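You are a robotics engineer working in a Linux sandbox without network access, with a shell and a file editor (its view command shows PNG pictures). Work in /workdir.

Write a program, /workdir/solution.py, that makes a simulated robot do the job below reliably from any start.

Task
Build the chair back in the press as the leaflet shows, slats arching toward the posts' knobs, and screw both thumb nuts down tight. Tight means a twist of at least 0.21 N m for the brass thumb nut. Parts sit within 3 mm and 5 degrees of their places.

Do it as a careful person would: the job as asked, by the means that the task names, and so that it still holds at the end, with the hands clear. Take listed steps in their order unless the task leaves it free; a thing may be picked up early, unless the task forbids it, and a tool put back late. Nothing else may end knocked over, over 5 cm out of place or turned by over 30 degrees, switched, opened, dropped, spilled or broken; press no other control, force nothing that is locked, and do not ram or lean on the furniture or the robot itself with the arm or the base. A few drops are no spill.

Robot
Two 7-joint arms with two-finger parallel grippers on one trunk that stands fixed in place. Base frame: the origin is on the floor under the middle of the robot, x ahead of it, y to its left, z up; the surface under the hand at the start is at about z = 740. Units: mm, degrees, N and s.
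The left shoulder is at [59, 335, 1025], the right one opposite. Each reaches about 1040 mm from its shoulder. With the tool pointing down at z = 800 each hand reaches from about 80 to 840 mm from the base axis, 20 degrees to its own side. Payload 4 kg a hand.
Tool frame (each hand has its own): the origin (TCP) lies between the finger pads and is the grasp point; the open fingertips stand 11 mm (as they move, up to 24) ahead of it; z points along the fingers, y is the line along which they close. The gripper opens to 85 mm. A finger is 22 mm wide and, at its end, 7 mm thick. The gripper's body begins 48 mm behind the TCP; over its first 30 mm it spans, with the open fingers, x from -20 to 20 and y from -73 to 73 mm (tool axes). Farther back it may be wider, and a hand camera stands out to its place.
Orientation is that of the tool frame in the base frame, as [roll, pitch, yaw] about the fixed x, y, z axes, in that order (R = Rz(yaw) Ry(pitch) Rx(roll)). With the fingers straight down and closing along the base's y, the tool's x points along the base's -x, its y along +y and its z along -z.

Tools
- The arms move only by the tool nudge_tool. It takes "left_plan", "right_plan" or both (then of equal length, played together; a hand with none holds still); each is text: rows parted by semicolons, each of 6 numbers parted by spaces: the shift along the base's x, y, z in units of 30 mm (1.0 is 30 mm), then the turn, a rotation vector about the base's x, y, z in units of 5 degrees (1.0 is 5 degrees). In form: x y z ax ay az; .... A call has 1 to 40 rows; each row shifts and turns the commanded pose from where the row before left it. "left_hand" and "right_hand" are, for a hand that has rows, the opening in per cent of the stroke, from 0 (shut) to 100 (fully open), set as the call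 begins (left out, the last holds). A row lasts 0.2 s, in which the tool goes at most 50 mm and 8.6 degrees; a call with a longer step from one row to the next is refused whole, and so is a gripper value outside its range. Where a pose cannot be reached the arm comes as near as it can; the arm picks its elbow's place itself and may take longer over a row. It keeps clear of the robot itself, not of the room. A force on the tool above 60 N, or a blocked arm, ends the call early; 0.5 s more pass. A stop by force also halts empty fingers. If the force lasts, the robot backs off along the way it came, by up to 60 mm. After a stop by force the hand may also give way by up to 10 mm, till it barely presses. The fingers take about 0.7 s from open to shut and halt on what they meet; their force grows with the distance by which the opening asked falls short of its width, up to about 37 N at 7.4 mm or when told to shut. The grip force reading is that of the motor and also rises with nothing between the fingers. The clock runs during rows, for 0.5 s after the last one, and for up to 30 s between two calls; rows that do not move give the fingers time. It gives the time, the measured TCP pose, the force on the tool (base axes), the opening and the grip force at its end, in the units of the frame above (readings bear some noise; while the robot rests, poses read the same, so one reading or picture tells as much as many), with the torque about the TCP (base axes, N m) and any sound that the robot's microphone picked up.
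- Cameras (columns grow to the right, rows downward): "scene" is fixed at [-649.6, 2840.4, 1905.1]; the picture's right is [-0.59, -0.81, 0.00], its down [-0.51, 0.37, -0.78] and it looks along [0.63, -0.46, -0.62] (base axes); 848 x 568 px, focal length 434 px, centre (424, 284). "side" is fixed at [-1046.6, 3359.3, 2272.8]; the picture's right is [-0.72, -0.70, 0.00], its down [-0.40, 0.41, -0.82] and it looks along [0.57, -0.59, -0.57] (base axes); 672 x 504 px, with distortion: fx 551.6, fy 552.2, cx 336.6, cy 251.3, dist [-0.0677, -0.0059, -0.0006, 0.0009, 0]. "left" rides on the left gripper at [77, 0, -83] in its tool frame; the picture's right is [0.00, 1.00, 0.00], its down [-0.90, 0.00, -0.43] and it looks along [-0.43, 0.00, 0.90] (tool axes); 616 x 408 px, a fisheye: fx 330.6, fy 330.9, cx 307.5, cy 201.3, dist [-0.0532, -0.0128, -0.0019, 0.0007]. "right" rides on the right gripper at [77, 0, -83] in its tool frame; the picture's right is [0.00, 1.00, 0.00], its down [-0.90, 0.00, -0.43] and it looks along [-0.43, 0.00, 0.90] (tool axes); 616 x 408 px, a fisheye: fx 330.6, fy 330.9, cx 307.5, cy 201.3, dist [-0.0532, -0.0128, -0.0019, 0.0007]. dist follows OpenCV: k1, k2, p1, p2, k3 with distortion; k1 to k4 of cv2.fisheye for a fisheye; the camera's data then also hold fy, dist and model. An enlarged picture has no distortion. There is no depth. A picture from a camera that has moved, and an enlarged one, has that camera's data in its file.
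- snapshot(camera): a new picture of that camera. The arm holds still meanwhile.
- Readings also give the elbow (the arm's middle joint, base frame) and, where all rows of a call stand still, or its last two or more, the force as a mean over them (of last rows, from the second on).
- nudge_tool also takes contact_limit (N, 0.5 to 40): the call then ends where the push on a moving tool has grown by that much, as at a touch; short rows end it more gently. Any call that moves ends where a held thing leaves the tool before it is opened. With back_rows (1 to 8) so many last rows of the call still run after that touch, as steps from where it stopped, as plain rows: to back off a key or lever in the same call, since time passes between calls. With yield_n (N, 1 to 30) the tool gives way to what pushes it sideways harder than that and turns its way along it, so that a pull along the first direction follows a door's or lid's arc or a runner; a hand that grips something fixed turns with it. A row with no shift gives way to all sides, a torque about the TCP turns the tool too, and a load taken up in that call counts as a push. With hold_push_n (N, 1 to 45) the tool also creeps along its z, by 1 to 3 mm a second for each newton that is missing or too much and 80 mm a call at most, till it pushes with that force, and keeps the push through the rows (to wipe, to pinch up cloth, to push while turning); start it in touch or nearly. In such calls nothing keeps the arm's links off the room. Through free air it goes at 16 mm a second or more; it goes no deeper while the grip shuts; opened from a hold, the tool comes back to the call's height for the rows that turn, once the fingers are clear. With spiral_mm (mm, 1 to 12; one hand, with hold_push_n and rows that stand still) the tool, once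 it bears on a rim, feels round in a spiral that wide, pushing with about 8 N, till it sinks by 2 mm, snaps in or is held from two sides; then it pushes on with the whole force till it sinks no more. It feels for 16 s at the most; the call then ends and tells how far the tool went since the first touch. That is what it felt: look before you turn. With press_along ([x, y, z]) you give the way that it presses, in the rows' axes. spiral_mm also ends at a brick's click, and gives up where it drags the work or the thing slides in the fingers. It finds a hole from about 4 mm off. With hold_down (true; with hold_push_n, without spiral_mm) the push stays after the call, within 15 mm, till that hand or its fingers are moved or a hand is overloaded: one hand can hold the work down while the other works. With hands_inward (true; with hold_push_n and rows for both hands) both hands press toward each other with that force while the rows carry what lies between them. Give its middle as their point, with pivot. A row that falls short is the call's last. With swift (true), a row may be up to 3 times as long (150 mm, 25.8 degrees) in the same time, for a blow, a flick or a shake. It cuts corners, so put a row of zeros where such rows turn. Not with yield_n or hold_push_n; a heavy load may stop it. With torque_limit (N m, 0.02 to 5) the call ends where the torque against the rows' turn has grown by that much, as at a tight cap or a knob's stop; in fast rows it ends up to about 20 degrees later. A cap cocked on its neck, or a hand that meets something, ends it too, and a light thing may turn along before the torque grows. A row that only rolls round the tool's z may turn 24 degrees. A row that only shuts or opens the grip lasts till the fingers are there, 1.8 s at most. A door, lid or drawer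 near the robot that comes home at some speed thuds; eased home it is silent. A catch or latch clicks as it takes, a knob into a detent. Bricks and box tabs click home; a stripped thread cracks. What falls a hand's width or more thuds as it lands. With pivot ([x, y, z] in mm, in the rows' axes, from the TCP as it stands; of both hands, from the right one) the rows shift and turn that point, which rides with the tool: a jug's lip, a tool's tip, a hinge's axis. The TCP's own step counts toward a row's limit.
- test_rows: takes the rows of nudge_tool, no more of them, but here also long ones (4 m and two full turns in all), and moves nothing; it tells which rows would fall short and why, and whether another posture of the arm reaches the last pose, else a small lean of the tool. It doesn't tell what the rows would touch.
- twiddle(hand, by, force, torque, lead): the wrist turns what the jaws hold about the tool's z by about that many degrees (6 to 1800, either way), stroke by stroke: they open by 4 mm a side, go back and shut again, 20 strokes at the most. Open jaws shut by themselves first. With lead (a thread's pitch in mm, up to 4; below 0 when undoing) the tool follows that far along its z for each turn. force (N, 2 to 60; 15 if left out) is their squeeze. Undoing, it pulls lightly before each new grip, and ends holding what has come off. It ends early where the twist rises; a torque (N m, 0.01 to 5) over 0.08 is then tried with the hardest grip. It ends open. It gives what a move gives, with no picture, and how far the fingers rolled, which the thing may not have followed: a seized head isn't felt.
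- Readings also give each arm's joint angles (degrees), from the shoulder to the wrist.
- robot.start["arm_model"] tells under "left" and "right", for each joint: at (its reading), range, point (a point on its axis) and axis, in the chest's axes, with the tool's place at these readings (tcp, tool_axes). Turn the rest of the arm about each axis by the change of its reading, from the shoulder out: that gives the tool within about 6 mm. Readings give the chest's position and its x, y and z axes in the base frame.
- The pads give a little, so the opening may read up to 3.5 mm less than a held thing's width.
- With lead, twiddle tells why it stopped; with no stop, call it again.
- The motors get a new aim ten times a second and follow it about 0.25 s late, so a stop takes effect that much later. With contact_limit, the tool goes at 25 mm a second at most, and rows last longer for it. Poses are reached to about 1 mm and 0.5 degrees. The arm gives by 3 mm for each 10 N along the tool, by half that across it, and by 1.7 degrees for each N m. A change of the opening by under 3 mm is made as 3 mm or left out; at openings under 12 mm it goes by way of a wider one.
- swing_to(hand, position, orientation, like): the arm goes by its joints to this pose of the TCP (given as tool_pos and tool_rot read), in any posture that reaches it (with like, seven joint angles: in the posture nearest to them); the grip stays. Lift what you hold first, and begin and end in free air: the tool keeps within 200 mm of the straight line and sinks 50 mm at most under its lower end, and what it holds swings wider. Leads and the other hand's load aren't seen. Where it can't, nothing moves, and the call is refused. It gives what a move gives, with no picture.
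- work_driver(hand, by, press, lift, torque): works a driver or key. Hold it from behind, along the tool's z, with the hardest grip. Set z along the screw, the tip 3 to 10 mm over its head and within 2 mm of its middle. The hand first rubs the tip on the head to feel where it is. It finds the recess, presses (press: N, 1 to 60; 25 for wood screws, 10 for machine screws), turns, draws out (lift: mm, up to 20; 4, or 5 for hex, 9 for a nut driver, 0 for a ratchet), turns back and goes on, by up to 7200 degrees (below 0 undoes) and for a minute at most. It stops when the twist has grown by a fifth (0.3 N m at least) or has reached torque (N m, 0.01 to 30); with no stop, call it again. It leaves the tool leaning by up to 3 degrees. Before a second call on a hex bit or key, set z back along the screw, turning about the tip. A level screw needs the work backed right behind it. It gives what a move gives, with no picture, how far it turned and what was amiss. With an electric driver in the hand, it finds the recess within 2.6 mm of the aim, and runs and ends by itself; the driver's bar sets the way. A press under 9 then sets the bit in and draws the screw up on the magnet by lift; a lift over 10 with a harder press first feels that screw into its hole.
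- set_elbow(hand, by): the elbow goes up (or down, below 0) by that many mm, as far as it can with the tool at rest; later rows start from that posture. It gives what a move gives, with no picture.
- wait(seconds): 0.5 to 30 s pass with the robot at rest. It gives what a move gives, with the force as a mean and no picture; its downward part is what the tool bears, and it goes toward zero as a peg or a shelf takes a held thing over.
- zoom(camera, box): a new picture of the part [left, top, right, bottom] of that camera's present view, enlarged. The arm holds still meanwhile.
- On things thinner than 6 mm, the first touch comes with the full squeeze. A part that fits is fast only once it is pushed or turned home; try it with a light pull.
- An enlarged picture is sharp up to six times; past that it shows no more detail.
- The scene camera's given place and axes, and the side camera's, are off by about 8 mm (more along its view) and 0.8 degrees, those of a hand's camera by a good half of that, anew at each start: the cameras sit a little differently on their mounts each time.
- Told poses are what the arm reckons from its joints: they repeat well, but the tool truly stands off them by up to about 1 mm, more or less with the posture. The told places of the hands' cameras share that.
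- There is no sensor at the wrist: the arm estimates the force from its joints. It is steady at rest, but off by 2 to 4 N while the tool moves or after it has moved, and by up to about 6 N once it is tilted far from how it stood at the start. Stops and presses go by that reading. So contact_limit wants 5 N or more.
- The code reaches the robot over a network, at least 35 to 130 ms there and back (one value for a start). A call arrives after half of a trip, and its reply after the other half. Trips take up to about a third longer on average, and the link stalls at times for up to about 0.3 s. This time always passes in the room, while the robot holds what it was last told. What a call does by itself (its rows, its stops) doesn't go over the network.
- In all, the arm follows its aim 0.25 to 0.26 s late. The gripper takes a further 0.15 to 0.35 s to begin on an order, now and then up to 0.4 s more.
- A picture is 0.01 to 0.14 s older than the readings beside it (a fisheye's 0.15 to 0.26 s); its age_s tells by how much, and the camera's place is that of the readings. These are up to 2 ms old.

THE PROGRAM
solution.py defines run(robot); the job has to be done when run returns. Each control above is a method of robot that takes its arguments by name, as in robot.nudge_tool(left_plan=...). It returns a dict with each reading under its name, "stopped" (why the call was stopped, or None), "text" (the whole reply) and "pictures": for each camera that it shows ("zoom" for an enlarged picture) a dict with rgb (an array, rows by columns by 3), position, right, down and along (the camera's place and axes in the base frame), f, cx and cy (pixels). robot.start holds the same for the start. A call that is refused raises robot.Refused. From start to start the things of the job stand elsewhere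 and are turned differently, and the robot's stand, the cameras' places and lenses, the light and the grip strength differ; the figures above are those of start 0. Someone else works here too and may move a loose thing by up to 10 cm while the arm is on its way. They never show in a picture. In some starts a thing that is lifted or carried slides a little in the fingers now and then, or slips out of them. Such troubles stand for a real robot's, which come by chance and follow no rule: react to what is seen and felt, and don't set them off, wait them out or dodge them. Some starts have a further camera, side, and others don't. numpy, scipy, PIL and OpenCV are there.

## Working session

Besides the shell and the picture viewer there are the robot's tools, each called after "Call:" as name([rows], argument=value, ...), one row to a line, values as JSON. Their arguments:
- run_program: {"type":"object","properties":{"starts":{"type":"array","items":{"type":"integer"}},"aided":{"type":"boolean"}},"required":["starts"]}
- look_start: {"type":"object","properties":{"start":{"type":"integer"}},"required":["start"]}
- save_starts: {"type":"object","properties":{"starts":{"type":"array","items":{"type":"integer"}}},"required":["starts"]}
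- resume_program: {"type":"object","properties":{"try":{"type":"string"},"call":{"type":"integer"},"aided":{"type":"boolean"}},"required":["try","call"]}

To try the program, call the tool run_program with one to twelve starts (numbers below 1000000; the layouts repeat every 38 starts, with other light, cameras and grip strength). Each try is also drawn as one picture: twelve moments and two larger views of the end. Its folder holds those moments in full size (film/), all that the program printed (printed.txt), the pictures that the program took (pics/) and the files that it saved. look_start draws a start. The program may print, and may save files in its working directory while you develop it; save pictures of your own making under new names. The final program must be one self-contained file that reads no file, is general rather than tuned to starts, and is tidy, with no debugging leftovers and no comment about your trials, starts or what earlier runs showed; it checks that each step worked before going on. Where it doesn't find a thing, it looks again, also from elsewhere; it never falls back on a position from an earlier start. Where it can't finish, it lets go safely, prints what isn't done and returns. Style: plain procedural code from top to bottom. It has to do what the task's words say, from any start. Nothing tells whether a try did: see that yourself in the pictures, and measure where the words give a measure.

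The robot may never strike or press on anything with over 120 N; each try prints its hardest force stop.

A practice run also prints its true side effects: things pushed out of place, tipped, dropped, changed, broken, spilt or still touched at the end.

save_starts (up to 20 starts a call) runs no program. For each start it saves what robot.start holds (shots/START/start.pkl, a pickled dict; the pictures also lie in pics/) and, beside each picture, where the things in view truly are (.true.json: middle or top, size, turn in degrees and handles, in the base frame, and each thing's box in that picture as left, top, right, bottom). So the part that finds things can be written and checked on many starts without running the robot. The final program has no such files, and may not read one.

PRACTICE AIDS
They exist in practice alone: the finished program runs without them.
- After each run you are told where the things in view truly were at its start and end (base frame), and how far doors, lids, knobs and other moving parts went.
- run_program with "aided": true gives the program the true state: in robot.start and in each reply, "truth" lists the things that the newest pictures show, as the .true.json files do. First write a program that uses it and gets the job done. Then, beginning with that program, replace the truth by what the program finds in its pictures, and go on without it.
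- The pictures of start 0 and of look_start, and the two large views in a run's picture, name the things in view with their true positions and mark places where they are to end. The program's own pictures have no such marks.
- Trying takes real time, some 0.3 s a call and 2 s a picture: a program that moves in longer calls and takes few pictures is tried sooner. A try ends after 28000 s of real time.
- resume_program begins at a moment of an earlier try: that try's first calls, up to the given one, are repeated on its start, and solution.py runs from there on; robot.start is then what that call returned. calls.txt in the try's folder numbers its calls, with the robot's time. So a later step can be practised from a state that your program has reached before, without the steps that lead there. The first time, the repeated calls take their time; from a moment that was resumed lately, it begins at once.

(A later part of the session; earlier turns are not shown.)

```bash
cd /workdir; cat src/g_plan.py src/j_screw.py src/k_run.py src/z_log.py
```

```text
# ---------------------------------------------------------------- choosing a grasp

THINGS = {}      # name -> pose of each thing whose place is known; a name begins with the thing's kind
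MISSED = {}      # name -> the tool poses in which the fingers failed to get hold of a part
BACK_OFF, LIFT = 70.0, 50.0
Reach = namedtuple("Reach", "cost pose width track")


def kind_of(name):
    return name.split()[0]


def part_of(name):
    return PARTS[kind_of(name)]


def span_of(name):
    """How far a part reaches from its middle."""
    return np.linalg.norm(part_of(name)["points"], axis=1).max()


def stances_of(name):
    """For each outline that a part may show, the ways in which it then lies."""
    return {key: LYING.get(key, []) + ways for key, ways in UPSET.items() if kind_of(key) == kind_of(name)}


def ways_of(name):
    return [way for ways in stances_of(name).values() for way in ways]


def alike_nearest(name, place, pose):
    """Of the poses in which a part fills a place alike, the one that is turned most like the given pose."""
    return min(place @ part_of(name)["alike"], key=lambda each: size(gap(each, pose)[3:]))


def things_but(*names):
    return [(part_of(name), pose) for name, pose in THINGS.items() if name not in names]


def solid_blocks(*names):
    """The blocks that cover all known things but the named ones."""
    return [(place @ pose, half) for thing, place in things_but(*names) for pose, half in thing["blocks"]]


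def blocks_but(*names):
    """What the arms must keep clear of: the room round the press, and all known things but the named ones."""
    press = THINGS["press"]
    fixed = [block(-345, 600, -600, 1500, -120, 1.2), block(-1500, 1500, -700, -486, -700, 1500),
             block(115, 330, 395, 900, 0, 290), block(330, 500, -700, 1500, 0, 1500),
             block(-330, 330, 545, 1300, 0, 330)]
    if "rack" not in THINGS:
        fixed += [block(-400, 200, -500, 600, 0, 160), block(90, 330, -420, 120, 0, 290)]
    return [(press @ pose, half) for pose, half in fixed] + [block(-260, -110, -90, 90, 0, 2200)] + solid_blocks(*names)


def hand_room(poses, width, blocks):
    balls = hand_balls(width)
    return room_for(carried(poses, balls), balls[:, 3], blocks)


def pick_path(pose, lift=LIFT):
    return [pose @ shift(z=-BACK_OFF), pose, shift(z=lift) @ pose]


def place_path(pose, drop):
    return [shift(z=drop) @ pose, pose, pose @ shift(z=-BACK_OFF)]


def rough_costs(hand, name, poses, height, width, blocks, part_pose):
    """For tool poses at a part, a quick cost (infinite where the hand won't fit) and the opening to come with."""
    cost, wide = np.full(len(poses), np.inf), np.zeros(len(poses))
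    reach = np.array([stretch(hand, p) for p in (poses, shift(z=height) @ poses, poses @ shift(z=-BACK_OFF))])
    index = np.flatnonzero((reach.min(axis=0) > 262) & (reach.max(axis=0) < 729) & (poses[:, 2, 2] < -0.2))
    for some in (blocks[:1], blocks):
        if len(index):
            index = index[hand_room(poses[index], width, some) > 0]
    own = [(part_pose @ pose, half) for pose, half in part_of(name)["blocks"]]
    for extra in (6, 10, 16):
        if not len(index):
            break
        ways = [poses[index] @ shift(z=-back) for back in (0, 12, 25, 45)]
        spare = np.min([hand_room(way, width + extra, blocks[1:]) for way in ways], axis=0)
        fits = (spare > 0) & (hand_room(ways[0], width + extra, blocks[:1]) > 0)
        fits &= hand_room(ways[0], width + extra, own) > -1
        index, tight = index[fits], (16 - extra) / 5 + 0.6 * np.maximum(0, 4 - spare[fits])
        wide[index[tight < cost[index]]], cost[index] = width + extra, np.minimum(cost[index], tight)
    for pose in MISSED.get(name, ()):
        cost += 4 * (np.linalg.norm((poses - pose) * (30, 30, 30, 1), axis=(1, 2)) < 16)
    across = np.maximum(0, poses[:, 1, 3] * -SIDE[hand] - 60) / 200
    awkward = np.maximum(0, reach.max(axis=0) - 660) / 25 + np.maximum(0, 340 - reach.min(axis=0)) / 40
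    return cost + across + awkward, wide


def facing(hand, poses):
    """A small cost for tool poses whose camera is not on the side away from the shoulder."""
    away = unit((poses[:, :3, 3] - shoulder_of(hand)) * (1, 1, 0))
    return 0.5 * (1 - (unit(poses[:, :3, 0] * (1, 1, 0)) * away).sum(axis=1))


def reachable(hand, poses, costs, widths, path, height, blocks):
    """Those of the likeliest tool poses at a part that the arm can come to and leave again."""
    order = [k for k in np.argsort(costs + facing(hand, poses))[:5] if np.isfinite(costs[k])]
    tried = [(k, *best_track(hand, path(poses[k], height), widths[k], blocks)) for k in order]
    return [Reach(costs[k] + cost, poses[k], widths[k], track) for k, cost, track in tried if track is not None]


def choose_grasp(name, start, goal, drop, grasps):
    """The best of the grasps for taking a part from a pose and lowering it by `drop` to its goal, or None."""
    alike, blocks, options = part_of(name)["alike"], blocks_but(name), []
    for hand, (grasp, width, cost) in itertools.product(HANDS, grasps):
        picks, places = start @ alike @ grasp, goal @ alike @ grasp
        if max(picks[:, 2, 2].min(), places[:, 2, 2].min()) < -0.2:
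            pick_cost, pick_wide = rough_costs(hand, name, picks, LIFT, width, blocks, start)
            if np.isfinite(pick_cost.min()):
                place_cost, place_wide = rough_costs(hand, name, places, drop, width, blocks, goal)
                options.append((cost + pick_cost.min() + place_cost.min(), cost, hand, grasp, width,
                                (picks, pick_cost, pick_wide, pick_path, LIFT),
                                (places, place_cost, place_wide, place_path, drop)))
    best = {"cost": np.inf}
    for count, (rough, cost, hand, grasp, width, *ends) in enumerate(sorted(options, key=lambda option: option[0])):
        if rough + 1.0 >= best["cost"] or (count > 12 and "hand" in best):
            break
        for pick, place in itertools.product(*(reachable(hand, *end, blocks) for end in ends)):
            total = cost + pick.cost + place.cost + effort(pick.track[-1], place.track[0]) * span_of(name) / 30000
            if total < best["cost"]:
                best = {"cost": total, "name": name, "hand": hand, "width": width, "held": inv(grasp),
                        "pick": pick.pose, "pick width": pick.width,
                        "goal": place.pose @ inv(grasp), "place width": place.width}
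    return best if "hand" in best else None


def plan_move(name, start, goal, drop):
    return (choose_grasp(name, start, goal, drop, part_of(name)["grasps"])
            or choose_grasp(name, start, goal, drop, part_of(name)["odd"]))


def upset(name, pose, goal):
    """By how many degrees a part must be tipped to lie as it does at its goal."""
    return np.degrees(np.arccos(np.clip(((pose @ part_of(name)["alike"])[:, 2, :3] @ goal[2, :3]).max(), -1, 1)))


def plan_roll(name, pose, goal, drop):
    """The hand, the tool's path and the pose after, for tipping a long part on the table toward its goal; or None."""
    roll, blocks, options = ROLLS.get(kind_of(name)), blocks_but(name), []
    if not roll or pose[2, 3] > TABLE + 18 or abs(pose[2, 0]) > 0.02:
        return None
    level = shift(*apply(pose, (roll.along, 0, 0))) @ turn(z=yaw_of(pose))
    _, across, height = apply(inv(level) @ pose, part_of(name)["solids"][0]).T
    for way in (1, -1):
        edge = level @ shift(0, -way * np.abs(across[height < height.min() + 2]).max(), height.min())
        *stroke, whole = (edge @ turn(x=way * x) @ inv(edge) for x in [*np.linspace(0, roll.sweep, 7), roll.angle])
        after = whole @ pose
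        if upset(name, after, goal) > upset(name, pose, goal) - 20 and not plan_move(name, after, goal, drop):
            continue
        grasps = holds((0, 0, 0), (0, 180), roll.width, (-15, 0, 15, 30), roll.depths, liked=0)
        for hand, (grasp, _, cost) in itertools.product(HANDS, rolled(grasps, [way * roll.first])):
            path = [tipped @ level @ grasp for tipped in stroke]
            path = [path[0] @ shift(z=-BACK_OFF), *path, path[-1] @ shift(z=-BACK_OFF)]
            cost += best_track(hand, path, roll.width + 7, blocks)[0] + max(0, -SIDE[hand] * level[1, 3]) / 100
            options += [(cost, hand, path, after)] * bool(np.isfinite(cost))
    return min(options, key=lambda option: option[0])[1:] if options else None


def stopovers(name, way):
    """Poses in which a part could lie in this way on the table, those with most room round them first."""
    press, balls = THINGS["press"], part_of(name)["balls"]
    poses = np.array([press @ shift(x, y) @ turn(z=yaw) @ way for x in range(-300, -99, 25)
                      for y in range(-330, 331, 30) for yaw in CHANCE.uniform(0, 360, 4)])
    edge, half = block(-900, -365, -900, 900, 0, 900)
    spare = room_for(carried(poses, balls), balls[:, 3], blocks_but(name)[1:] + [(press @ edge, half)])
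    order = np.argsort(np.abs(poses[:, 1, 3]) / 10 - spare + CHANCE.normal(0, 4, len(poses)))
    return poses[order[spare[order] > 15][:12]]


def plan_stopover(name, goal, drop):
    """A plan for laying a part down so that it can then be taken to its goal.

    Failing that, it is laid in the open, as near to its right way up as it can be brought."""
    start, nearest = THINGS[name], None
    for way in sorted(ways_of(name), key=lambda way: upset(name, way, goal)):
        for pose in stopovers(name, way) if upset(name, way, goal) < upset(name, start, goal) + 30 else ():
            plan = plan_move(name, start, pose, LIFT)
            if plan and (plan_move(name, pose, goal, drop) or plan_roll(name, pose, goal, drop)):
                return plan
            nearest = nearest or plan
    return nearest


# ---------------------------------------------------------------- bringing the hands into place


def look_at(hand, points, toward, distance, others=()):
    """Bring a free hand's camera to bear on the points, out of the other arm's way; tells whether it got there."""
    blocks = blocks_but()
    goal = viewpoint(hand, points, np.array(toward, float), distance, blocks, [joints(OTHER[hand]), *others])
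    if goal is None or not travel(hand, goal, blocks):
        return False
    if opening(hand) < 80:
        grip(hand, 85)
    return True


def far_end(name, pose, hand):
    """The end of a long part that this hand's camera should watch: the lower one, or that on its side."""
    points = apply(pose, part_of(name)["points"])
    return points[np.argmax(0.2 * SIDE[hand] * points[:, 1] - points[:, 2])]


def watch(hand, point, toward, others=()):
    return look_at(hand, point + box(-40, 40, -60, 60, -30, 50), np.multiply(toward, (1, SIDE[hand], 1)), 330, others)


def park(hand):
    return travel(hand, PARKED[hand], blocks_but())


def go(hand, path, width, name):
    """Bring a hand to where a path begins, in a posture from which it can follow it; the other arm makes way."""
    track, other = best_track(hand, path, width, blocks_but(name))[1], OTHER[hand]
    if track is None:
        raise Trouble(f"cannot reach there for the {kind_of(name)}")
    passed = np.vstack([np.linspace(joints(hand), track[0], 8)[1:], track])
    for attempt in range(3):
        if attempt or apart(hand, passed, width, LOAD[hand], [joints(other)]).min() < 25:
            if not park(other) and park(hand):
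                park(other)
        if apart(hand, track, width, LOAD[hand], [joints(other)]).min() > 0 and travel(hand, track[0], blocks_but()):
            return track
    raise Trouble(f"found no free way for the {kind_of(name)}")
# ---------------------------------------------------------------- screwing a nut down

PITCH, NUT_START, NUT_SEAT = 1.25, 243.4, 236.3      # the thread, and a nut's height before and after
NUT_GRIP, NUT_OPEN = 31.0, 42.0
TURNING = {}      # name -> how a nut is turned, and how far it has sunk


def stroke_poses(point, pitch, headings):
    hold = shift(x=5 * np.sin(np.radians(pitch)), z=5 - fingertip(NUT_GRIP))
    return [aim(point + 1.5 * UP, heading, pitch) @ hold for heading in headings]


def stroke_path(point, pitch, first, sweep):
    poses = stroke_poses(point, pitch, np.arange(first, first - sweep - 1, -15))
    return [poses[0] @ shift(z=-BACK_OFF)] + poses


def plan_strokes(name):
    """The hand, its lean, its first heading and the sweep by which a nut is best turned."""
    point, blocks, options = THINGS[name][:3, 3], blocks_but(name), []
    for hand, *stroke in itertools.product(HANDS, (0, 15, 30, 45), range(-180, 180, 30), (180, 120, 90, 60)):
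        poses = np.array(stroke_path(point, *stroke))
        reach = stretch(hand, poses)
        if 262 < reach.min() and reach.max() < 729:
            awkward = max(0, reach.max() - 660) / 25 + facing(hand, poses).mean() + max(0, -SIDE[hand] * point[1]) / 100
            options.append((360 / stroke[2] + stroke[0] / 30 + awkward, hand, stroke))
    best = (np.inf,)
    for rough, hand, stroke in sorted(options):
        if rough + 1.5 > best[0]:
            break
        best = min(best, (rough + best_track(hand, stroke_path(point, *stroke), NUT_OPEN, blocks)[0], hand, stroke))
    if not np.isfinite(best[0]):
        raise Trouble("found no way to turn a nut")
    return {"hand": best[1], "stroke": best[2], "sunk": 0.0}


def measure_nut(name, plan):
    """Note where the nut is, and how far it has sunk since it was first seen from this pose of the hand."""
    hand = plan["hand"]
    ways = np.vstack([across_view(planned_shot(hand), THINGS[name][:3, 3], 3), WAYS[5] * 15, WAYS[2] * 5])
    pose, sure, _ = fit(PARTS["nut"], THINGS[name], close_up(hand, name, THINGS[name]), ways, things_but(name))
    if sure < SURE - 0.12:
        if plan["sunk"] < 0.5:
            FALLEN.add(BUILT.pop(name).kind)
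            forget(name)
        raise Trouble("a nut is not seen on its rod")
    THINGS[name] = pose
    plan["sunk"] = plan.setdefault("top", pose[2, 3]) - pose[2, 3]


def slips(hand, poses):
    """Turn on in small steps; tells whether the nut stood against a hard twist while the jaws rode over a corner."""
    widths, twists = [], []
    for pose in poses:
        move(hand, [pose])
        widths.append(opening(hand))
        twists.append(NOW[hand + "_ft_torque"][2])
    rise, fall = (widths - np.minimum.accumulate(widths)).max(), (np.maximum.accumulate(widths) - widths).max()
    return min(rise, fall) >= 0.35 and np.ptp(twists) >= 0.25


def stroke(name, plan, feel):
    """One stroke with the jaws shut and back with them open; with `feel`, tells whether the nut is tight."""
    hand, (pitch, first, sweep), point = plan["hand"], plan["stroke"], THINGS[name][:3, 3]
    sinking = PITCH * sweep / 360
    forth = stroke_poses(point - sinking * UP, pitch, np.linspace(first, first - sweep, int(sweep / 8.5) + 2))
    grip(hand, 0)
    if not -4 < opening(hand) - NUT_GRIP < 2.5:
        grip(hand, NUT_OPEN)
        raise Trouble("could not get hold of a nut")
    tight = False
    if feel:
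        move(hand, stroke_poses(point, pitch, np.linspace(first, first - sweep + 48, int(sweep / 8.5) + 2))[1:])
        tight = slips(hand, stroke_poses(point, pitch, np.linspace(first - sweep + 42, first - sweep, 8)))
    else:
        move(hand, forth[1:], rest=1)
    grip(hand, NUT_OPEN)
    move(hand, forth[-2::-1], rest=1)
    THINGS[name] = shift(z=-sinking * (not tight)) @ THINGS[name]
    return tight


def approach_nut(name, plan):
    hand = plan["hand"]
    path = stroke_path(THINGS[name][:3, 3], *plan["stroke"])
    go(hand, path, NUT_OPEN, name)
    grip(hand, NUT_OPEN)
    if move(hand, [path[1]], 25, rest=1, contact_limit=10):
        raise Trouble("the fingers met something at a nut")


def screw(name, tighten):
    """Turn a nut down to just above its seat, or on until it is tight."""
    plan = TURNING.get(name) or TURNING.setdefault(name, plan_strokes(name))
    hand, (_, _, sweep), depth = plan["hand"], plan["stroke"], NUT_START - NUT_SEAT
    if plan["sunk"] > depth - 1.5 and not tighten:
        return
    approach_nut(name, plan)
    try:
        for _ in range(16):
            measure_nut(name, plan)
            strokes = int((depth - 0.5 - plan["sunk"]) / PITCH * 360 / sweep)
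            if strokes < 1 and not tighten:
                return
            for _ in range(int(np.clip(strokes, 1, 720 // sweep))):
                path = stroke_path(THINGS[name][:3, 3], *plan["stroke"])
                if not can_follow(hand, path[1:], NUT_OPEN, blocks_but(name)):
                    move(hand, [AIM[hand] @ shift(z=-BACK_OFF)], 100)
                    approach_nut(name, plan)
                if stroke(name, plan, strokes < 1):
                    return
        raise Trouble("a nut did not come down tight")
    finally:
        grip(hand, NUT_OPEN)
        move(hand, [AIM[hand] @ shift(z=-BACK_OFF)], 100)
# ---------------------------------------------------------------- the job

# A step: its title in the leaflet, the kind of part and its place on the press; the last descent into that place and
# the radius of the circles on the way in; the kinds of things that the part is lined up by, and within what radius;
# how far it falls when let go; whether what has been built is looked over first.
Step = namedtuple("Step", "title kind place descent wobble marks radius fall after_audit", defaults=(0, False))
LOWER, CHAIR = shift(0, -7, 42) @ turn(z=-90), ("press", "post", "rung", "slat")
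STEPS = [
    Step("the lower post", "post", LOWER, 33, 0, CHAIR, 150),
    *(Step("the rungs", "rung", LOWER @ shift(x, 0, 69), 20, 1.5, ("post",), 45) for x in RUNG_HOLES[::-1]),
    *(Step("the slats", "slat", LOWER @ shift(x, 0, 69), 20, 1.5, ("post",), 45) for x in SLAT_SLOTS[::-1]),
    Step("the upper post", "post", LOWER @ shift(z=138) @ turn(x=180), 21, 0, CHAIR, 150, after_audit=True),
    *(Step("the saddles", "saddle", shift(0, y, 194) @ turn(z=90), 18, 0, CHAIR[1:], 70) for y in CRADLES[::-1]),
    Step("the bar", "bar", shift(z=216) @ turn(z=90), 48, 0.8, ("press",), 260, after_audit=True),
    *(Step("the washers", "washer", shift(0, y, 227.5), 18, 0.7, ("press",), 18, fall=10.5) for y in RODS[::-1]),
    *(Step("the thumb nuts", "nut", shift(0, y, NUT_START), 18, 0.7, ("press",), 18) for y in RODS[::-1])]


def build():
    """Go through the leaflet's steps in their order; what is done already is passed over."""
    if "leaflet" not in THINGS:
        find_press()
    for step in STEPS:
        for _ in range(9):
            if not part_at(step):
                search()
                if step.after_audit:
                    audit("left")
                take_stock(step)
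            if not part_at(step):
                install(step)
        if not part_at(step):
            raise Trouble(f"the {step.kind} did not stay in its place")
        if step.kind == "nut":
            screw(part_at(step), tighten=False)
    for step in (STEPS[-1], STEPS[-2], STEPS[-1]):
        screw(part_at(step), tighten=True)
    audit("left")


def run(robot):
    NOW.update(robot.start, robot=robot)
    mishaps = []
    while len(mishaps) < 20 and mishaps.count(mishaps[-1] if mishaps else None) < 4:
        try:
            build()
            print("The chair back is in the press and both thumb nuts are tight.")
            break
        except Trouble as trouble:
            mishaps.append((len(BUILT), str(trouble)))
            if HELD:
                free_hand()
    else:
        left = dict.fromkeys(step.title for step in STEPS if not part_at(step))
        print(f"Not done: {', '.join([*left, 'tightening the nuts'])} ({mishaps[-1][1]}).")
    if "press" in THINGS:
        for hand in HANDS:
            park(hand)
# ---- dev logging
import pickle, time, traceback
np.set_printoptions(precision=2, suppress=True, linewidth=200)
LOGF=[None]; NCALL=[0]; NFIT=[0]; TRUE={}; T0=time.time()
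def log(*a):
    if LOGF[0] is None: LOGF[0]=open('log.txt','w')
    print(*a,file=LOGF[0],flush=True)
def ps(p): return '(%.1f %.1f %.1f y%.1f t%.1f)'%(*p[:3,3],yaw_of(p),tilt_of(p))
_call = call
def call(control, **a):
    try: r = _call(control, **a)
    except NOW['robot'].Refused as e:
        log('   REFUSED',control,e,{k:np.round(v).tolist() for k,v in a.items() if k in('position','orientation','like','box')}); raise
    NCALL[0]+=1
    h = a.get('hand') or ('left' if 'left_plan' in a else 'right' if 'right_plan' in a else None)
    if h:
        opts={k:v for k,v in a.items() if k not in ('hand','left_plan','right_plan','position','orientation','like')}
        ex=[l for l in r['text'].split('\n') if l and not l.startswith(('left_','right_','clock','chest','left joints','right joints','stops so','hardest press'))]
        log('   #%d %.0fs %s %s'%(NCALL[0],r['clock'],control[:5],h[0]), r[h+'_tool_pos'], r[h+'_tool_rot'], 'F', r[h+'_force'], 'T',r[h+'_ft_torque'],'w', r[h+'_gripper_width'], 'J', [int(v) for v in r[h+'_joint angles']], {k:(round(v,2) if isinstance(v,float) else v) for k,v in opts.items()} or '', ('STOP ' if r['stopped'] else '')+' | '.join(ex)[:300])
    return r
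_as_shot=as_shot
def as_shot(picture,hand):
    s=_as_shot(picture,hand); s['call']=NCALL[0]; s['truth']=NOW.get('truth'); return s
KINDS={'ash chair post':'post','short oak rung':'rung','arched cherry slat':'slat','walnut saddle block':'saddle','press bar':'bar','steel washer':'washer','brass thumb nut':'nut','parts block':'rack','washer rest':'rest'}
def nearest_truth(pose,shots,kind=None):
    best=None
    for s in shots:
        for t in s.get('truth') or []:
            if kind and KINDS.get(t['name'])!=kind: continue
            c=pose[:3,3]+(6.3*pose[:3,0] if 'slat' in t['name'] else 0); d=c-t['centre']
            if best is None or size(d)<best[0]: best=(size(d),d,t)
    return '' if best is None or best[0]>150 else 'true %s d%s y%s t%s'%(KINDS.get(best[2]['name'],best[2]['name']),best[1].round(1),best[2]['yaw'],best[2]['tilt'])
_fit=fit
def fit(part,pose,shots,free,others=(),scanned=3):
    import sys
    t=time.time(); r=_fit(part,pose,shots,free,others,scanned); f=sys._getframe(1)
    while f.f_code.co_name.startswith('<') or f.f_code.co_name in('fit_near_or_far','fits_at'): f=f.f_back
    name=next((v for v in (f.f_locals.get('each'),f.f_locals.get('name')) if isinstance(v,str)),''); NFIT[0]+=1
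    log('  fit%d %s %s %s sure %.2f ev %.0f moved %s -> %s %s [%.1fs]'%(NFIT[0],f.f_code.co_name,name,''.join(s['hand'][0] for s in shots),r[1],r[2],gap(pose,r[0]).round(1),ps(r[0]),nearest_truth(r[0],shots,kind_of(name)) if name and f.f_code.co_name!='bearings' else '',time.time()-t))
    for s in shots:
        if not s.get('saved'):
            pickle.dump({k:v for k,v in s.items() if k!='tone'},open('shot%d%s.pkl'%(s['call'],s['hand'][0]),'wb')); s['saved']=1
    key=lambda p: next((k for k,v in PARTS.items() if v is p),None) or {k:v for k,v in p.items()}
    pickle.dump(dict(part=key(part),pose=pose,shots=[('%d%s'%(s['call'],s['hand'][0]),s['told'],s['arms']) for s in shots],free=free,others=[(key(p),q) for p,q in others],scanned=scanned,result=r,mount={k:v.copy() for k,v in MOUNT_ERROR.items()}),open('fit%d.pkl'%NFIT[0],'wb'))
    return r
def traced(name,show=lambda a,r:''):
    fn=globals()[name]
    def wrap(*a,**k):
        t=time.time()
        try: r=fn(*a,**k)
        except Trouble as e:
            log('  !! %s raised %r'%(name,e)); raise
        log(' %s %s [%.1fs]'%(name,show(a,r),time.time()-t)); return r
    globals()[name]=wrap
traced('look_over',lambda a,r:ps(THINGS[a[0]])+' up %s %s'%(THINGS[a[0]][:3,2].round(1),nearest_truth(THINGS[a[0]],[NOW],'post'))); traced('roll_over'); traced('plan_roll',lambda a,r:'none' if r is None else r[0]+ps(r[2]))
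traced('calibrate',lambda a,r:'%s %s %s'%(ps(THINGS['press']),MOUNT_ERROR['right'],MOUNT_ERROR['left']))
traced('choose_grasp',lambda a,r:a[0]+(' none' if r is None else ' %s cost %.1f w%g/%g/%g pick %s place %s'%(r['hand'],r['cost'],r['width'],r['pick width'],r['place width'],ps(r['pick']@turn(x=180)),ps(r['goal']@inv(r['held'])@turn(x=180)))))
traced('look_at',lambda a,r:'%s %s cost %.1f'%(a[0],r,view_cost(a[0],tool(a[0])[None],a[1],np.array(a[2],float),a[3])[0]))
traced('route',lambda a,r:'%s %s'%(a[0],None if r is None else len(r)))
traced('plan_drag',lambda a,r:'%s %s %s'%(r[0],ps(r[1][1]),r[2])); traced('go',lambda a,r:a[0]); traced('search'); traced('take'); traced('put'); traced('free_hand'); traced('set_down'); traced('audit'); traced('hunt',lambda a,r:ps(THINGS[a[0]])); traced('look_round',lambda a,r:'none' if r is None else ps(r)); traced('put_back'); traced('goes_in',lambda a,r:str(r)); traced('examine',lambda a,r:'none' if r is None else ps(r)); traced('plan_stopover',lambda a,r:'none' if r is None else ps(r['goal'])); traced('build')
traced('sits',lambda a,r:'%s %s %s'%(a[0],r,gap(a[2],a[1]).round(1)))
traced('plan_strokes',lambda a,r:str(r)); traced('measure_nut',lambda a,r:'sunk %.2f'%a[1]['sunk']); traced('stroke',lambda a,r:'%s %s'%(a[2],r)); traced('screw')
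def save_state():
    state=dict(THINGS=THINGS,BUILT={n:[k for k,s in enumerate(STEPS) if s is t][0] for n,t in BUILT.items()},RIDERS=RIDERS,MOUNT_ERROR=MOUNT_ERROR,AIM=AIM,LAST_SEEN=LAST_SEEN,FALLEN=FALLEN,TURNING=TURNING,LENS={h:{k:v for k,v in l.items() if k not in('rgb','tone','truth')} for h,l in LENS.items()},NOW={k:v for k,v in NOW.items() if k not in('robot','pictures','truth')})
    pickle.dump(state,open('state%d.pkl'%NCALL[0],'wb'))
_search=search
def search():
    save_state()
    log('=== %d built, at call %d clock %.0f real %.0f missing %s'%(len(BUILT),NCALL[0],NOW['clock'],time.time()-T0,missing()))
    if len(BUILT)>=STOP_AFTER: raise SystemExit
    return _search()
_swing=swing
def swing(hand,goal):
    r=_swing(hand,goal)
    if not r: log('  SWING OFF',hand,goal.round(),joints(hand).round())
    return r
STOP_AFTER=99
_run=run
def run(robot):
    try: _run(robot)
    except SystemExit: pass
    except Exception: log(traceback.format_exc()); print(traceback.format_exc()[-600:])
    log('=== end clock %.0f real %.0f'%(NOW['clock'],time.time()-T0))
```

```bash
cd /workdir; cat cover.py; cat cv1.py; cat xr.py; cat t100.py; cat sm.sh; cat ed.py; cat mk.py
```

```text
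from st import *
import glob,time,sys
RUN,START=int(sys.argv[1]),int(sys.argv[2]); KINDS=sys.argv[3].split(','); N=int(sys.argv[4]) if len(sys.argv)>4 else 3
calls=sorted(int(f.split('state')[-1][:-4]) for f in glob.glob('runs/%03d_start%d/state*.pkl'%(RUN,START)))
rng=np.random.default_rng(START)
for kind in KINDS:
    for c in calls[1:]:
        g=state(RUN,START,c)
        step=next((s for s in g['STEPS'] if not g['part_at'](s)),None)
        if step and step.kind==kind and not g['missing'](): break
    else: print('no state for',kind); continue
    globals().update(g); name=loose(kind)[0]; RIDERS.pop(name,None)
    others=[n for n in loose(kind) if n!=name]
    g['loose']=(lambda L: lambda k=None:[n for n in L(k) if n not in others])(g['loose'])
    seq=[]
    class Done(Exception): pass
    def take(plan): g['HELD'].update(plan)
    def put(step): seq.append('put'); raise Done
    def set_down(goal,w): seq.append('stop'); THINGS[name]=goal
    def roll_over(n,h,path,after): seq.append('roll'); THINGS[name]=after
    def drag(n): s=plan_drag(n)[2]; seq.append('drag'); THINGS[name]=shift(*s)@THINGS[name]
    g.update(take=take,put=put,set_down=set_down,roll_over=roll_over,drag=drag)
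    press=THINGS['press']; print(kind,'press',press[:2,3].round())
    for w,way in enumerate(ways_of(name)):
        for k in range(N):
            for tries in range(5000):
                x=rng.uniform(-300,130) if k%2 else rng.uniform(-130,130)
                pose=press@shift(x,rng.uniform(-400,400))@turn(z=rng.uniform(0,360))@way
                pts=apply(pose,part_of(name)['points'][::4])
                if room_for(pts[None],np.zeros(len(pts)),blocks_but(name)[1:])[0]>0.5: break
            THINGS[name]=pose; seq.clear(); t=time.time()
            try:
                for _ in range(9): install(step)
                seq.append('ENDLESS')
            except Done: pass
            except Trouble as e: seq.append('FAIL '+str(e))
            print('  way',w,(pose[:3,3]-press[:3,3]).round(),round(yaw_of(pose)),' '.join(seq),'%.0fs'%(time.time()-t),flush=True)
exec(open('cover.py').read().split("    for w,way in enumerate")[0].replace("N=int(sys.argv[4]) if len(sys.argv)>4 else 3",""))
w,x,y,yaw=map(float,sys.argv[4:8])
THINGS[name]=press@shift(x,y)@turn(z=yaw)@ways_of(name)[int(w)]
print({n:(p[:2,3]-press[:2,3]).round().tolist() for n,p in THINGS.items() if n not in BUILT})
try:
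    for _ in range(5):
        t=time.time(); install(step); print(seq[-1],(THINGS[name][:3,3]-press[:3,3]).round(),round(tilt_of(THINGS[name])),round(yaw_of(THINGS[name])),'%.0fs'%(time.time()-t),flush=True)
except Done: print('put')
except Trouble as e: print(e)
# ---- dev: resume from a saved state
import glob
_find_press=find_press
def find_press():
    global STOP_AFTER
    s=NOW['robot'].start
    if s['clock']<1: return _find_press()
    best=None
    for f in sorted(glob.glob('/workdir/runs/*/state*.pkl'))[::-1]:
        st=pickle.load(open(f,'rb'))
        d=sum(np.abs(np.array(st['NOW'][h+'_joint angles'])-s[h+'_joint angles']).sum() for h in HANDS)+abs(st['NOW']['clock']-s['clock'])/10
        if best is None or d<best[0]-1e-6: best=(d,f,st)
    d,f,st=best
    log('resume',f,d); NCALL[0]=int(f.split('state')[-1][:-4])
    B=st['BUILT'] if isinstance(st['BUILT'],dict) else {n:k for k,n in enumerate(st['BUILT'])}
    THINGS.update(st['THINGS']); BUILT.update({n:STEPS[k] for n,k in B.items()}); RIDERS.clear(); RIDERS.update(st['RIDERS'])
    MOUNT_ERROR.update(st['MOUNT_ERROR']); AIM.update(st['AIM']); LENS.update(st['LENS'])
    LAST_SEEN.update(st.get('LAST_SEEN',{})); FALLEN.update(st.get('FALLEN',())); TURNING.update(st.get('TURNING',{}))
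    for k,v in st['NOW'].items(): NOW.setdefault(k,v)
    STOP_AFTER=len(BUILT)+MORE
MORE=1
from st import *
import json,cv2
g=state(46,100,108); globals().update(g)
def pic(run,start,n):
    f=glob.glob('runs/%03d_start%d/pics/%03d_*.json'%(run,start,n))[0]; d=json.load(open(f)); hand=f.split('_')[-1][:-5]
    rgb=cv2.imread(f[:-4]+'png')[...,::-1].copy(); told=shift(*d['position']); told[:3,:3]=Rotation.from_matrix(np.c_[d['right'],d['down'],d['along']]).as_matrix()
    T=told@inv(LENS[hand]['mount']); b=hand_balls(85); b=b[(b[:,2]>-95)&(b[:,0]<50)]
    return retone(dict(LENS[hand],rgb=rgb,told=told,tool=T,arms=np.c_[apply(T,b[:,:3]),b[:,3]]))
if __name__=='__main__':
  S=[pic(46,100,n) for n in (34,46,49)]
  for mix in (PALE,np.float32([.6,.6,0]),np.float32([1,0,0]),np.float32([1.6,0,-.4])):
    g['OUTLINES']['rest']=OUTLINES['rest']._replace(mix=mix)
    for least in (0.45,0.4,0.35,0.3,0.25,0.2):
        r=list(itertools.islice(spot('rest',S,np.array([300,-600]),np.array([900,0]),things_but(),least),3))
        if r: print(mix,least,[p[:2,3].round() for p in r]); break
  s=S[2]
  for p in ((607,-378,743),(607+22,-378,743),(607-22,-378,743),(607+40,-378,740),(607-40,-378,740),(607,-378+70,740),(607,-378-70,740)):
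    u=project(s,np.array([p],float))[0].round().astype(int); print(p,s['rgb'][u[1],u[0]])
#!/bin/bash
# sm.sh RUN [starts] : notable events
r=$(printf %03d $1); shift
for d in $(if [ $# -gt 0 ]; then for s in "$@"; do echo runs/${r}_start$s; done; else ls -d runs/${r}_*; fi); do echo "--- $d"
grep -E '^  !! build|^ (roll_over|goes_in False|plan_stopover|plan_drag|hunt|free_hand)|SWING OFF|REFUSED|=== end|Error|^ audit .*XX' $d/log.txt | sed 's/ \[[0-9.]*s\]$//' | cut -c1-${W:-130} | uniq -c | sed 's/^ *1 //' | head -${N:-25}; done
def sub(f,a,b):
    f='/workdir/src/'+f if not f.startswith('/') else f
    s=open(f).read(); assert s.count(a)==1,(f,a,s.count(a)); open(f,'w').write(s.replace(a,b))
def cut(f,start,end,new):
    f='/workdir/src/'+f if not f.startswith('/') else f
    s=open(f).read(); i=s.index(start); j=s.index(end,i+1) if end else len(s); open(f,'w').write(s[:i]+new+s[j:])
import sys,glob
src=''.join(open(f).read().rstrip()+'\n\n\n' for f in sorted(glob.glob('src/*.py'))+sys.argv[1:])
open('solution.py','w').write(src)
```

```bash
cd /workdir; cat src/c_fit.py src/d_look.py
```

```text
# ---------------------------------------------------------------- fitting shapes to pictures

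MOUNT_ERROR = {"left": np.zeros(6), "right": np.zeros(6)}
SURE = 0.45      # how sure a fit must be to count


def camera_of(shot, error=None):
    """The true pose of the camera that took a picture: x to the right, y down, z along its view."""
    error = MOUNT_ERROR[shot["hand"]] if error is None else error
    return shot["told"] @ frame(error[:3], error[3:])


def project(shot, points, error=None):
    local = apply(inv(camera_of(shot, error)), points)
    if shot.get("model") != "fisheye":
        return local[..., :2] / np.maximum(local[..., 2:], 1.0) * shot["f"] + (shot["cx"], shot["cy"])
    radius = np.maximum(np.hypot(local[..., 0], local[..., 1]), 1e-9)
    angle = np.minimum(np.arctan2(radius, local[..., 2]), 1.5)
    bent = angle * np.polyval(np.r_[shot["dist"][::-1], 1.0], angle ** 2)
    return local[..., :2] * (bent / radius)[..., None] * (shot["f"], shot["fy"]) + (shot["cx"], shot["cy"])


def in_picture(shot, points):
    pixels, ahead = project(shot, points), unit(apply(inv(camera_of(shot)), points))[..., 2]
    return ((pixels > 3) & (pixels < np.array(shot["size"]) - 4)).all(axis=-1) & (ahead > 0.55)


def hidden(points, eye, things):
    """Which of the points cannot be seen from the eye for the things (shape, pose) in between."""
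    out = np.zeros(len(points), bool)
    starts = points + 3.0 * unit(eye - points)
    for part, pose in things:
        back = inv(pose)
        start, end = apply(back, starts), apply(back, eye)
        for planes in part["planes"]:
            near = start @ planes[:, :3].T + planes[:, 3] + 0.05
            far = end @ planes[:, :3].T + planes[:, 3] + 0.05
            cross = near / np.where(np.abs(near - far) < 1e-9, 1e-9, near - far)
            enter = np.where(near > 0, np.where(far > 0, 2.0, cross), 0.0).max(axis=1)
            leave = np.where((near <= 0) & (far > 0), cross, 1.0).min(axis=1)
            out |= enter < leave
    return out


def behind(points, eye, balls):
    """Which of the points lie behind any of the balls (x, y, z, radius), seen from the eye."""
    ahead = unit(points - eye) @ (balls[:, :3] - eye).T
    passed = ((balls[:, :3] - eye) ** 2).sum(axis=1) - ahead ** 2 < balls[:, 3] ** 2
    return (passed & (ahead > 0) & (ahead < np.linalg.norm(points - eye, axis=1)[:, None])).any(axis=1)


def visible_edges(part, pose, shot, others):
    """Indices of the part's edge samples that should show in the picture, and how plainly each should."""
    eye = camera_of(shot)[:3, 3]
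    view = unit(apply(inv(pose), eye) - part["points"])
    one, two = (view * part["one"]).sum(axis=1), (view * part["two"]).sum(axis=1)
    outline = (one > 0) != (two > 0)
    crease = part["sharp"] & (np.minimum(one, two) > 0.12)
    index = np.flatnonzero((outline | crease) & (np.abs((view * part["along"]).sum(axis=1)) < 0.995))
    points = apply(pose, part["points"][index])
    clear = in_picture(shot, points) & ~behind(points, eye, shot["arms"])
    index = index[clear][~hidden(points[clear], eye, [(part, pose)] + list(others))]
    return index, np.select([outline[index], one[index] == two[index]], [1.0, 0.5], 0.15)


def edge_profiles(part, pose, shot, others, reach):
    """How much the picture looks like an edge at offsets (mm) across each visible edge sample."""
    index, plain = visible_edges(part, pose, shot, others)
    if len(index) < 3:
        return None
    points = apply(pose, part["points"][index])
    pixels = project(shot, points)
    along = unit(project(shot, points + 0.3 * part["along"][index] @ pose[:3, :3].T) - pixels)
    across = along[:, ::-1] * (1, -1)
    ray = points - camera_of(shot)[:3, 3]
    aside = unit(np.cross(ray, part["along"][index] @ pose[:3, :3].T))
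    scale = np.abs(((project(shot, points + aside) - pixels) * across).sum(axis=1))
    pitch = max(0.7 / np.median(scale), reach / 60)
    offsets = np.arange(-np.ceil(reach / pitch) - 4, np.ceil(reach / pitch) + 5) * pitch
    line = pixels[:, None] + across[:, None] * (offsets[None] * scale[:, None])[..., None]
    colour = 0.0
    for slide in (-1.2, -0.6, 0.0, 0.6, 1.2):
        spot = (line + along[:, None] * np.maximum(1.0, 0.5 * scale)[:, None, None] * slide).astype(np.float32)
        colour = colour + cv2.remap(shot["tone"], spot[..., 0], spot[..., 1], cv2.INTER_LINEAR,
                                    borderMode=cv2.BORDER_REPLICATE) / 5
    slope = np.linalg.norm(gaussian_filter1d(colour, 1.2, axis=1, order=1), axis=2)
    peak = (slope[:, 1:-1] > slope[:, :-2]) & (slope[:, 1:-1] >= slope[:, 2:])
    rows, columns = np.nonzero(peak)
    before, here, after = (slope[rows, columns + k] for k in range(3))
    where = offsets[columns + 1] + pitch * 0.5 * (before - after) / (before - 2 * here + after)
    strength = here ** 2 / (here ** 2 + 0.03 ** 2)
    keep = strength > 0.05
    return {"shot": shot, "local": part["points"][index], "pixels": pixels, "across": across / scale[:, None],
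            "rows": rows[keep], "where": where[keep], "strength": strength[keep], "pitch": pitch, "plain": plain}


def offsets_of(profile, pose, error=None):
    """How far (mm) each sample would move across its edge with the part at this pose."""
    moved = project(profile["shot"], apply(pose, profile["local"]), error) - profile["pixels"]
    return (moved * profile["across"]).sum(axis=1)


def pull_of(profile, offsets, width):
    """For each sample, the way to the best edge near its offset and how much that edge counts."""
    away = profile["where"] - offsets[profile["rows"]]
    weight = profile["strength"] * np.exp(-0.5 * (away / max(width, 0.8 * profile["pitch"])) ** 2)
    order = np.argsort(weight)
    way, best = np.zeros(len(offsets)), np.zeros(len(offsets))
    way[profile["rows"][order]], best[profile["rows"][order]] = away[order], weight[order]
    return way, best


def scan(profiles, slopes, steps, width):
    """The edge support at each of many small steps of the pose."""
    support = np.zeros(len(steps))
    for profile, slope in zip(profiles, slopes):
        cell = max(width, profile["pitch"]) / 2
        half = int(np.abs(profile["where"]).max(initial=1.0) / cell) + 6
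        table = np.zeros((len(slope), 2 * half + 1), np.float32)
        for k in range(-4, 5):
            column = np.round(profile["where"] / cell).astype(int) + k
            value = profile["strength"] * np.exp(-0.125 * (column - profile["where"] / cell) ** 2)
            np.maximum.at(table, (profile["rows"], column + half), value)
        some = np.arange(0, len(slope), 1 + len(slope) // 400)
        column = np.clip(np.round(slope[some] @ steps.T / cell).astype(int) + half, 0, 2 * half)
        support += table[some[:, None], column].sum(axis=0) * len(slope) / len(some)
    return support


def fit(part, pose, shots, free, others=(), scanned=3):
    """Fit a part's pose to pictures; gives the pose, how sure it is (0 to 1) and the evidence in all.

    `free` holds the ways in which the pose may be off: rows of shift and turn in base axes, each
    as long as the largest error expected. The first `scanned` of them are searched through. The
    first two are shifts, and it is sure only if the edges that fix either of them were found."""
    free = np.array(free, float)
    total = np.zeros(len(free))
    for width in (None, 0.6, 0.35, 0.2):
        reach = 2.5
        if width is None:
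            corners = part["points"]
            spans = np.array([np.linalg.norm(apply(nudged(pose, way), corners) - apply(pose, corners), axis=1).max()
                              for way in free[:scanned]])
            reach = max(reach, size(spans))
        profiles = [p for p in (edge_profiles(part, pose, shot, others, reach) for shot in shots) if p]
        if not profiles:
            return pose, 0.0, -np.inf
        slopes = [np.array([offsets_of(p, nudged(pose, 0.01 * way)) * 100 for way in free]).T for p in profiles]
        step = np.zeros(len(free))
        if width is None:
            width = max(0.5, float(spans.prod() / 1200) ** (1 / scanned))
            axes = [np.linspace(-1, 1, 2 * int(np.ceil(span / width)) + 1) for span in spans]
            steps = np.zeros((int(np.prod([len(a) for a in axes])), len(free)))
            steps[:, :scanned] = np.array(np.meshgrid(*axes)).reshape(scanned, -1).T
            support = scan(profiles, slopes, steps, width)
            step = steps[np.argmax(support * (1 - 0.03 * (steps ** 2).sum(axis=1)))]
        for _ in range(6):
            pulls = [pull_of(p, slope @ step, width) for p, slope in zip(profiles, slopes)]
            way, weight = np.hstack([w for w, _ in pulls]), np.hstack([w for _, w in pulls])
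            slope = np.vstack(slopes)
            step = step + np.linalg.solve(slope.T @ (slope * weight[:, None]) + 2 * np.eye(len(free)),
                                          slope.T @ (way * weight) - 2 * (total + step))
        pose, total = nudged(pose, step @ free), total + step
    found = np.hstack([pull_of(p, slope @ step, 0.5)[1] for p, slope in zip(profiles, slopes)])
    plain = np.hstack([p["plain"] for p in profiles])
    fixing = np.vstack(slopes)[:, :2] / np.linalg.norm(free[:2, :3], axis=1).clip(1) * np.sqrt(plain)[:, None]
    shares = np.linalg.solve(fixing.T @ fixing + 2 * np.eye(2), fixing.T @ (fixing * found[:, None]) + np.eye(2))
    return pose, float(np.linalg.eigvals(shares).real.min()), float((found - 0.35) @ plain)


def fit_near_or_far(part, pose, shots, ways, others):
    """Fit a part that is most likely close to the pose; `ways` gives the ways for a spread (mm)."""
    near, far = (fit(part, pose, shots, ways(spread), others) for spread in (4, 13))
    return far if far[1] > SURE and far[2] > near[2] + 0.1 * abs(near[2]) + 6 else near
# ---------------------------------------------------------------- taking pictures

LENS = {}      # for each hand, its camera's data and that camera's pose in the tool's frame


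def arms_in_view(hand, pose):
    """Balls that cover what a hand's camera may see of the robot with the tool at the pose."""
    balls = hand_balls(opening(hand))
    balls = balls[(balls[:, 2] > -95) & (balls[:, 0] < 50)]
    other = OTHER[hand]
    centres, radii = arm_balls(other, joints(other), opening(other), NOTHING)
    return np.vstack([np.c_[apply(pose, balls[:, :3]), balls[:, 3]], np.c_[centres[0], radii]])


def as_shot(picture, hand):
    tone = np.log(cv2.GaussianBlur(picture["rgb"].astype(np.float32), (0, 0), 0.6) + 25.0)
    return dict(picture, hand=hand, told=tool(hand) @ LENS[hand]["mount"], tone=tone, size=tone.shape[1::-1],
                tool=tool(hand), arms=arms_in_view(hand, tool(hand)))


def first_shot(hand):
    """The picture that a hand's camera took at the start, which also tells its lens and its mount."""
    picture = NOW["robot"].start["pictures"][hand]
    told = shift(*picture["position"])
    told[:3, :3] = Rotation.from_matrix(np.c_[picture["right"], picture["down"], picture["along"]]).as_matrix()
    LENS[hand] = dict(picture, hand=hand, size=picture["rgb"].shape[1::-1], mount=inv(tool(hand)) @ told)
    return as_shot(picture, hand)


def planned_shot(hand, pose=None):
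    """Without its pixels, the picture that a hand's camera would take with the tool here or at the pose."""
    pose = tool(hand) if pose is None else pose
    return dict(LENS[hand], told=pose @ LENS[hand]["mount"], arms=arms_in_view(hand, pose))


def snapshot(hand):
    return as_shot(call("snapshot", camera=hand)["pictures"][hand], hand)


def enlarge(hand, points, margin=8.0):
    """Enlarged pictures of those of the points that are in view, with a margin (mm) round them."""
    whole = planned_shot(hand)
    points = points[in_picture(whole, points)]
    if not len(points):
        return []
    pixels = project(whole, points)
    spans, middle = np.ptp(pixels, axis=0), (pixels.min(axis=0) + pixels.max(axis=0)) / 2
    if spans.max() > 300:
        side = (pixels > middle)[:, np.argmax(spans)]
        return enlarge(hand, points[side], margin) + enlarge(hand, points[~side], margin)
    nearest = np.linalg.norm(points - whole["told"][:3, 3], axis=1).min()
    half = np.clip(spans.max() / 2 + margin * whole["f"] / nearest, 45, min(whole["size"]) / 2 - 2)
    middle = np.clip(middle, half, np.array(whole["size"]) - 1 - half)
    reply = call("zoom", camera=hand, box=[int(v) for v in np.r_[middle - half, middle + half]])
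    return [as_shot(reply["pictures"]["zoom"], hand)]


def in_sight(hand, part, pose, others, tool_pose=None):
    """The points of a part's edges that a hand's camera sees with the tool here or at the given pose."""
    return apply(pose, part["points"][visible_edges(part, pose, planned_shot(hand, tool_pose), others)[0]])


def view_cost(hand, poses, points, toward, distance):
    """How poorly tool poses show the points, seen from about that distance on the side `toward`."""
    cameras = poses @ LENS[hand]["mount"]
    local = np.einsum("nji,nkj->nki", cameras[:, :3, :3], points[None] - cameras[:, None, :3, 3])
    radius = np.maximum(np.hypot(local[..., 0], local[..., 1]), 1e-6)
    off = np.degrees(np.arctan2(radius, local[..., 2])) / radius
    side, down = np.abs(local[..., 0] * off), local[..., 1] * off
    fingers = np.minimum(down - 3, np.maximum(side - 11, down - 26))
    outside = np.maximum(np.maximum(side - 44, -down - 28), np.maximum(fingers, 0)).max(axis=1)
    away = cameras[:, :3, 3] - points.mean(axis=0)
    angle = np.degrees(np.arccos(np.clip(unit(away) @ unit(toward), -1, 1)))
    farther = np.log(np.linalg.norm(away, axis=1) / distance)
    return outside + 20 * np.maximum(0, poses[:, 2, 2] + 0.25) + (angle / 16) ** 2 + (farther / 0.28) ** 2


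def viewpoint(hand, points, toward, distance, blocks, others):
    """The best posture for looking at the points, clear of the other arm in the given postures, or None."""
    here, (low, high) = joints(hand), limits(hand)
    usual = CHANCE.normal((0, 25, 0, 95, 0, 55, 0), (50, 25, 40, 30, 50, 35, 90), (2500, 7))
    angles = np.vstack([here, CHANCE.normal(here, 25, (1500, 7)), usual])
    for spread in (16, 11, 8, 5, 3, 0):
        angles = np.clip(angles, low + 2, high - 2)
        cost = view_cost(hand, chain(hand, angles)[2], points, toward, distance)
        cost += np.abs(angles - here).max(axis=1) / 60 + (np.abs(angles - here).max(axis=1) > 0.5) * 0.4
        order = np.argsort(cost)[:250]
        angles, cost = angles[order], cost[order]
        cost += np.maximum(0, 30 - room(hand, angles, 85, NOTHING, blocks, [])) / 2
        cost += np.maximum(0, 45 - apart(hand, angles, 85, NOTHING, others)) / 3
        cost += np.maximum(0, 1 - slack(hand, angles) / 20) ** 2
        best = angles[np.argsort(cost)[:30]]
        angles = np.vstack([best, CHANCE.normal(np.repeat(best, 40, axis=0), spread)])
    return best[0] if room(hand, best[0], 85, NOTHING, blocks, others)[0] > 15 else None
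```

```bash
cd /workdir; grep -hE "^  fit[0-9]+ examine" runs/0{3[5-9],4[0-6]}_*/log.txt | awk '{ev=$8; if (ev>15) print}' | grep -E "washer" | cut -c1-170 | head -30; echo; grep -c . runs/046_start93/log.txt; grep -nE "^ (examine|hunt|take|put|free_hand)|!!|===" runs/046_start93/log.txt | tail -40 | cut -c1-150
```

```text
  fit302 examine washer 0 ll sure 0.31 ev -12 moved [-2.1 -0.9  1.6 -1.4 -7.7 -6.8] -> (557.9 138.8 751.7 y-96.9 t7.8)  [0.0s]
  fit303 examine washer 0 ll sure 0.40 ev 11 moved [ 0.5 -0.8  0.1 -0.   0.3  0.1] -> (558.4 138.0 751.9 y-96.8 t7.5)  [0.0s]
  fit322 examine washer 0 ll sure 0.35 ev 24 moved [-0.1  0.1  0.8 -7.  -0.9 -0.4] -> (499.7 481.4 756.9 y-89.4 t7.0)  [0.0s]
  fit323 examine washer 0 ll sure 0.45 ev 24 moved [ 0.2  0.1 -0.1  0.1 -0.4 -0. ] -> (499.9 481.5 756.8 y-89.5 t7.0)  [0.0s]
  fit340 examine washer 0 ll sure 0.53 ev 22 moved [ -0.2   3.9 -11.4  -4.6 -14.7  -5.3] -> (362.1 611.4 744.3 y-96.4 t15.4)  [0.0s]
  fit341 examine washer 0 ll sure 0.47 ev 31 moved [-0.2  1.1 -0.2 -0.6 -1.5  0.2] -> (361.9 612.5 744.1 y-96.3 t17.0)  [0.0s]

1321
591:=== 8 built, at call 314 clock 461 real 982 missing []
609: take  [24.5s]
639: put  [55.6s]
640:=== 9 built, at call 341 clock 512 real 1064 missing []
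657: take  [21.3s]
685: put  [45.9s]
686:=== 10 built, at call 370 clock 549 real 1131 missing []
743: take  [31.5s]
771: put  [83.6s]
772:=== 11 built, at call 421 clock 623 real 1286 missing []
797: take  [26.3s]
801:  !! go raised Trouble('stopped (right hand): the held thing left the tool; the commanded pose is now the measured one')
802:  !! put raised Trouble('stopped (right hand): the held thing left the tool; the commanded pose is now the measured one')
803:  !! build raised Trouble('stopped (right hand): the held thing left the tool; the commanded pose is now the measured one')
804:  !! put_back raised Trouble('the washer slipped out of the fingers')
807: free_hand  [3.7s]
808:=== 11 built, at call 438 clock 658 real 1327 missing ['washer 0']
1012: examine none [7.8s]
1061: examine (499.9 481.5 756.8 y-89.5 t7.0) [7.8s]
1062: hunt (499.9 481.5 756.8 y-89.5 t7.0) [292.1s]
1082:  !! take raised Trouble('could not get hold of the washer')
1083:  !! build raised Trouble('could not get hold of the washer')
1084:=== 11 built, at call 649 clock 820 real 1643 missing ['rack', 'washer 0']
1133: examine (362.1 612.4 741.5 y-90.6 t0.0) [11.1s]
1134: hunt (362.1 612.4 741.5 y-90.6 t0.0) [48.6s]
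1156: take  [20.9s]
1177: put  [42.5s]
1178:=== 12 built, at call 702 clock 904 real 1763 missing []
1210:  !! plan_drag raised Trouble('found no way to take a washer')
1211:  !! build raised Trouble('found no way to take a washer')
1212:=== 12 built, at call 702 clock 904 real 1767 missing []
1244:  !! plan_drag raised Trouble('found no way to take a washer')
1245:  !! build raised Trouble('found no way to take a washer')
1246:=== 12 built, at call 702 clock 904 real 1769 missing []
1278:  !! plan_drag raised Trouble('found no way to take a washer')
1279:  !! build raised Trouble('found no way to take a washer')
1280:=== 12 built, at call 702 clock 904 real 1772 missing []
1312:  !! plan_drag raised Trouble('found no way to take a washer')
1313:  !! build raised Trouble('found no way to take a washer')
1321:=== end clock 928 real 1793
```

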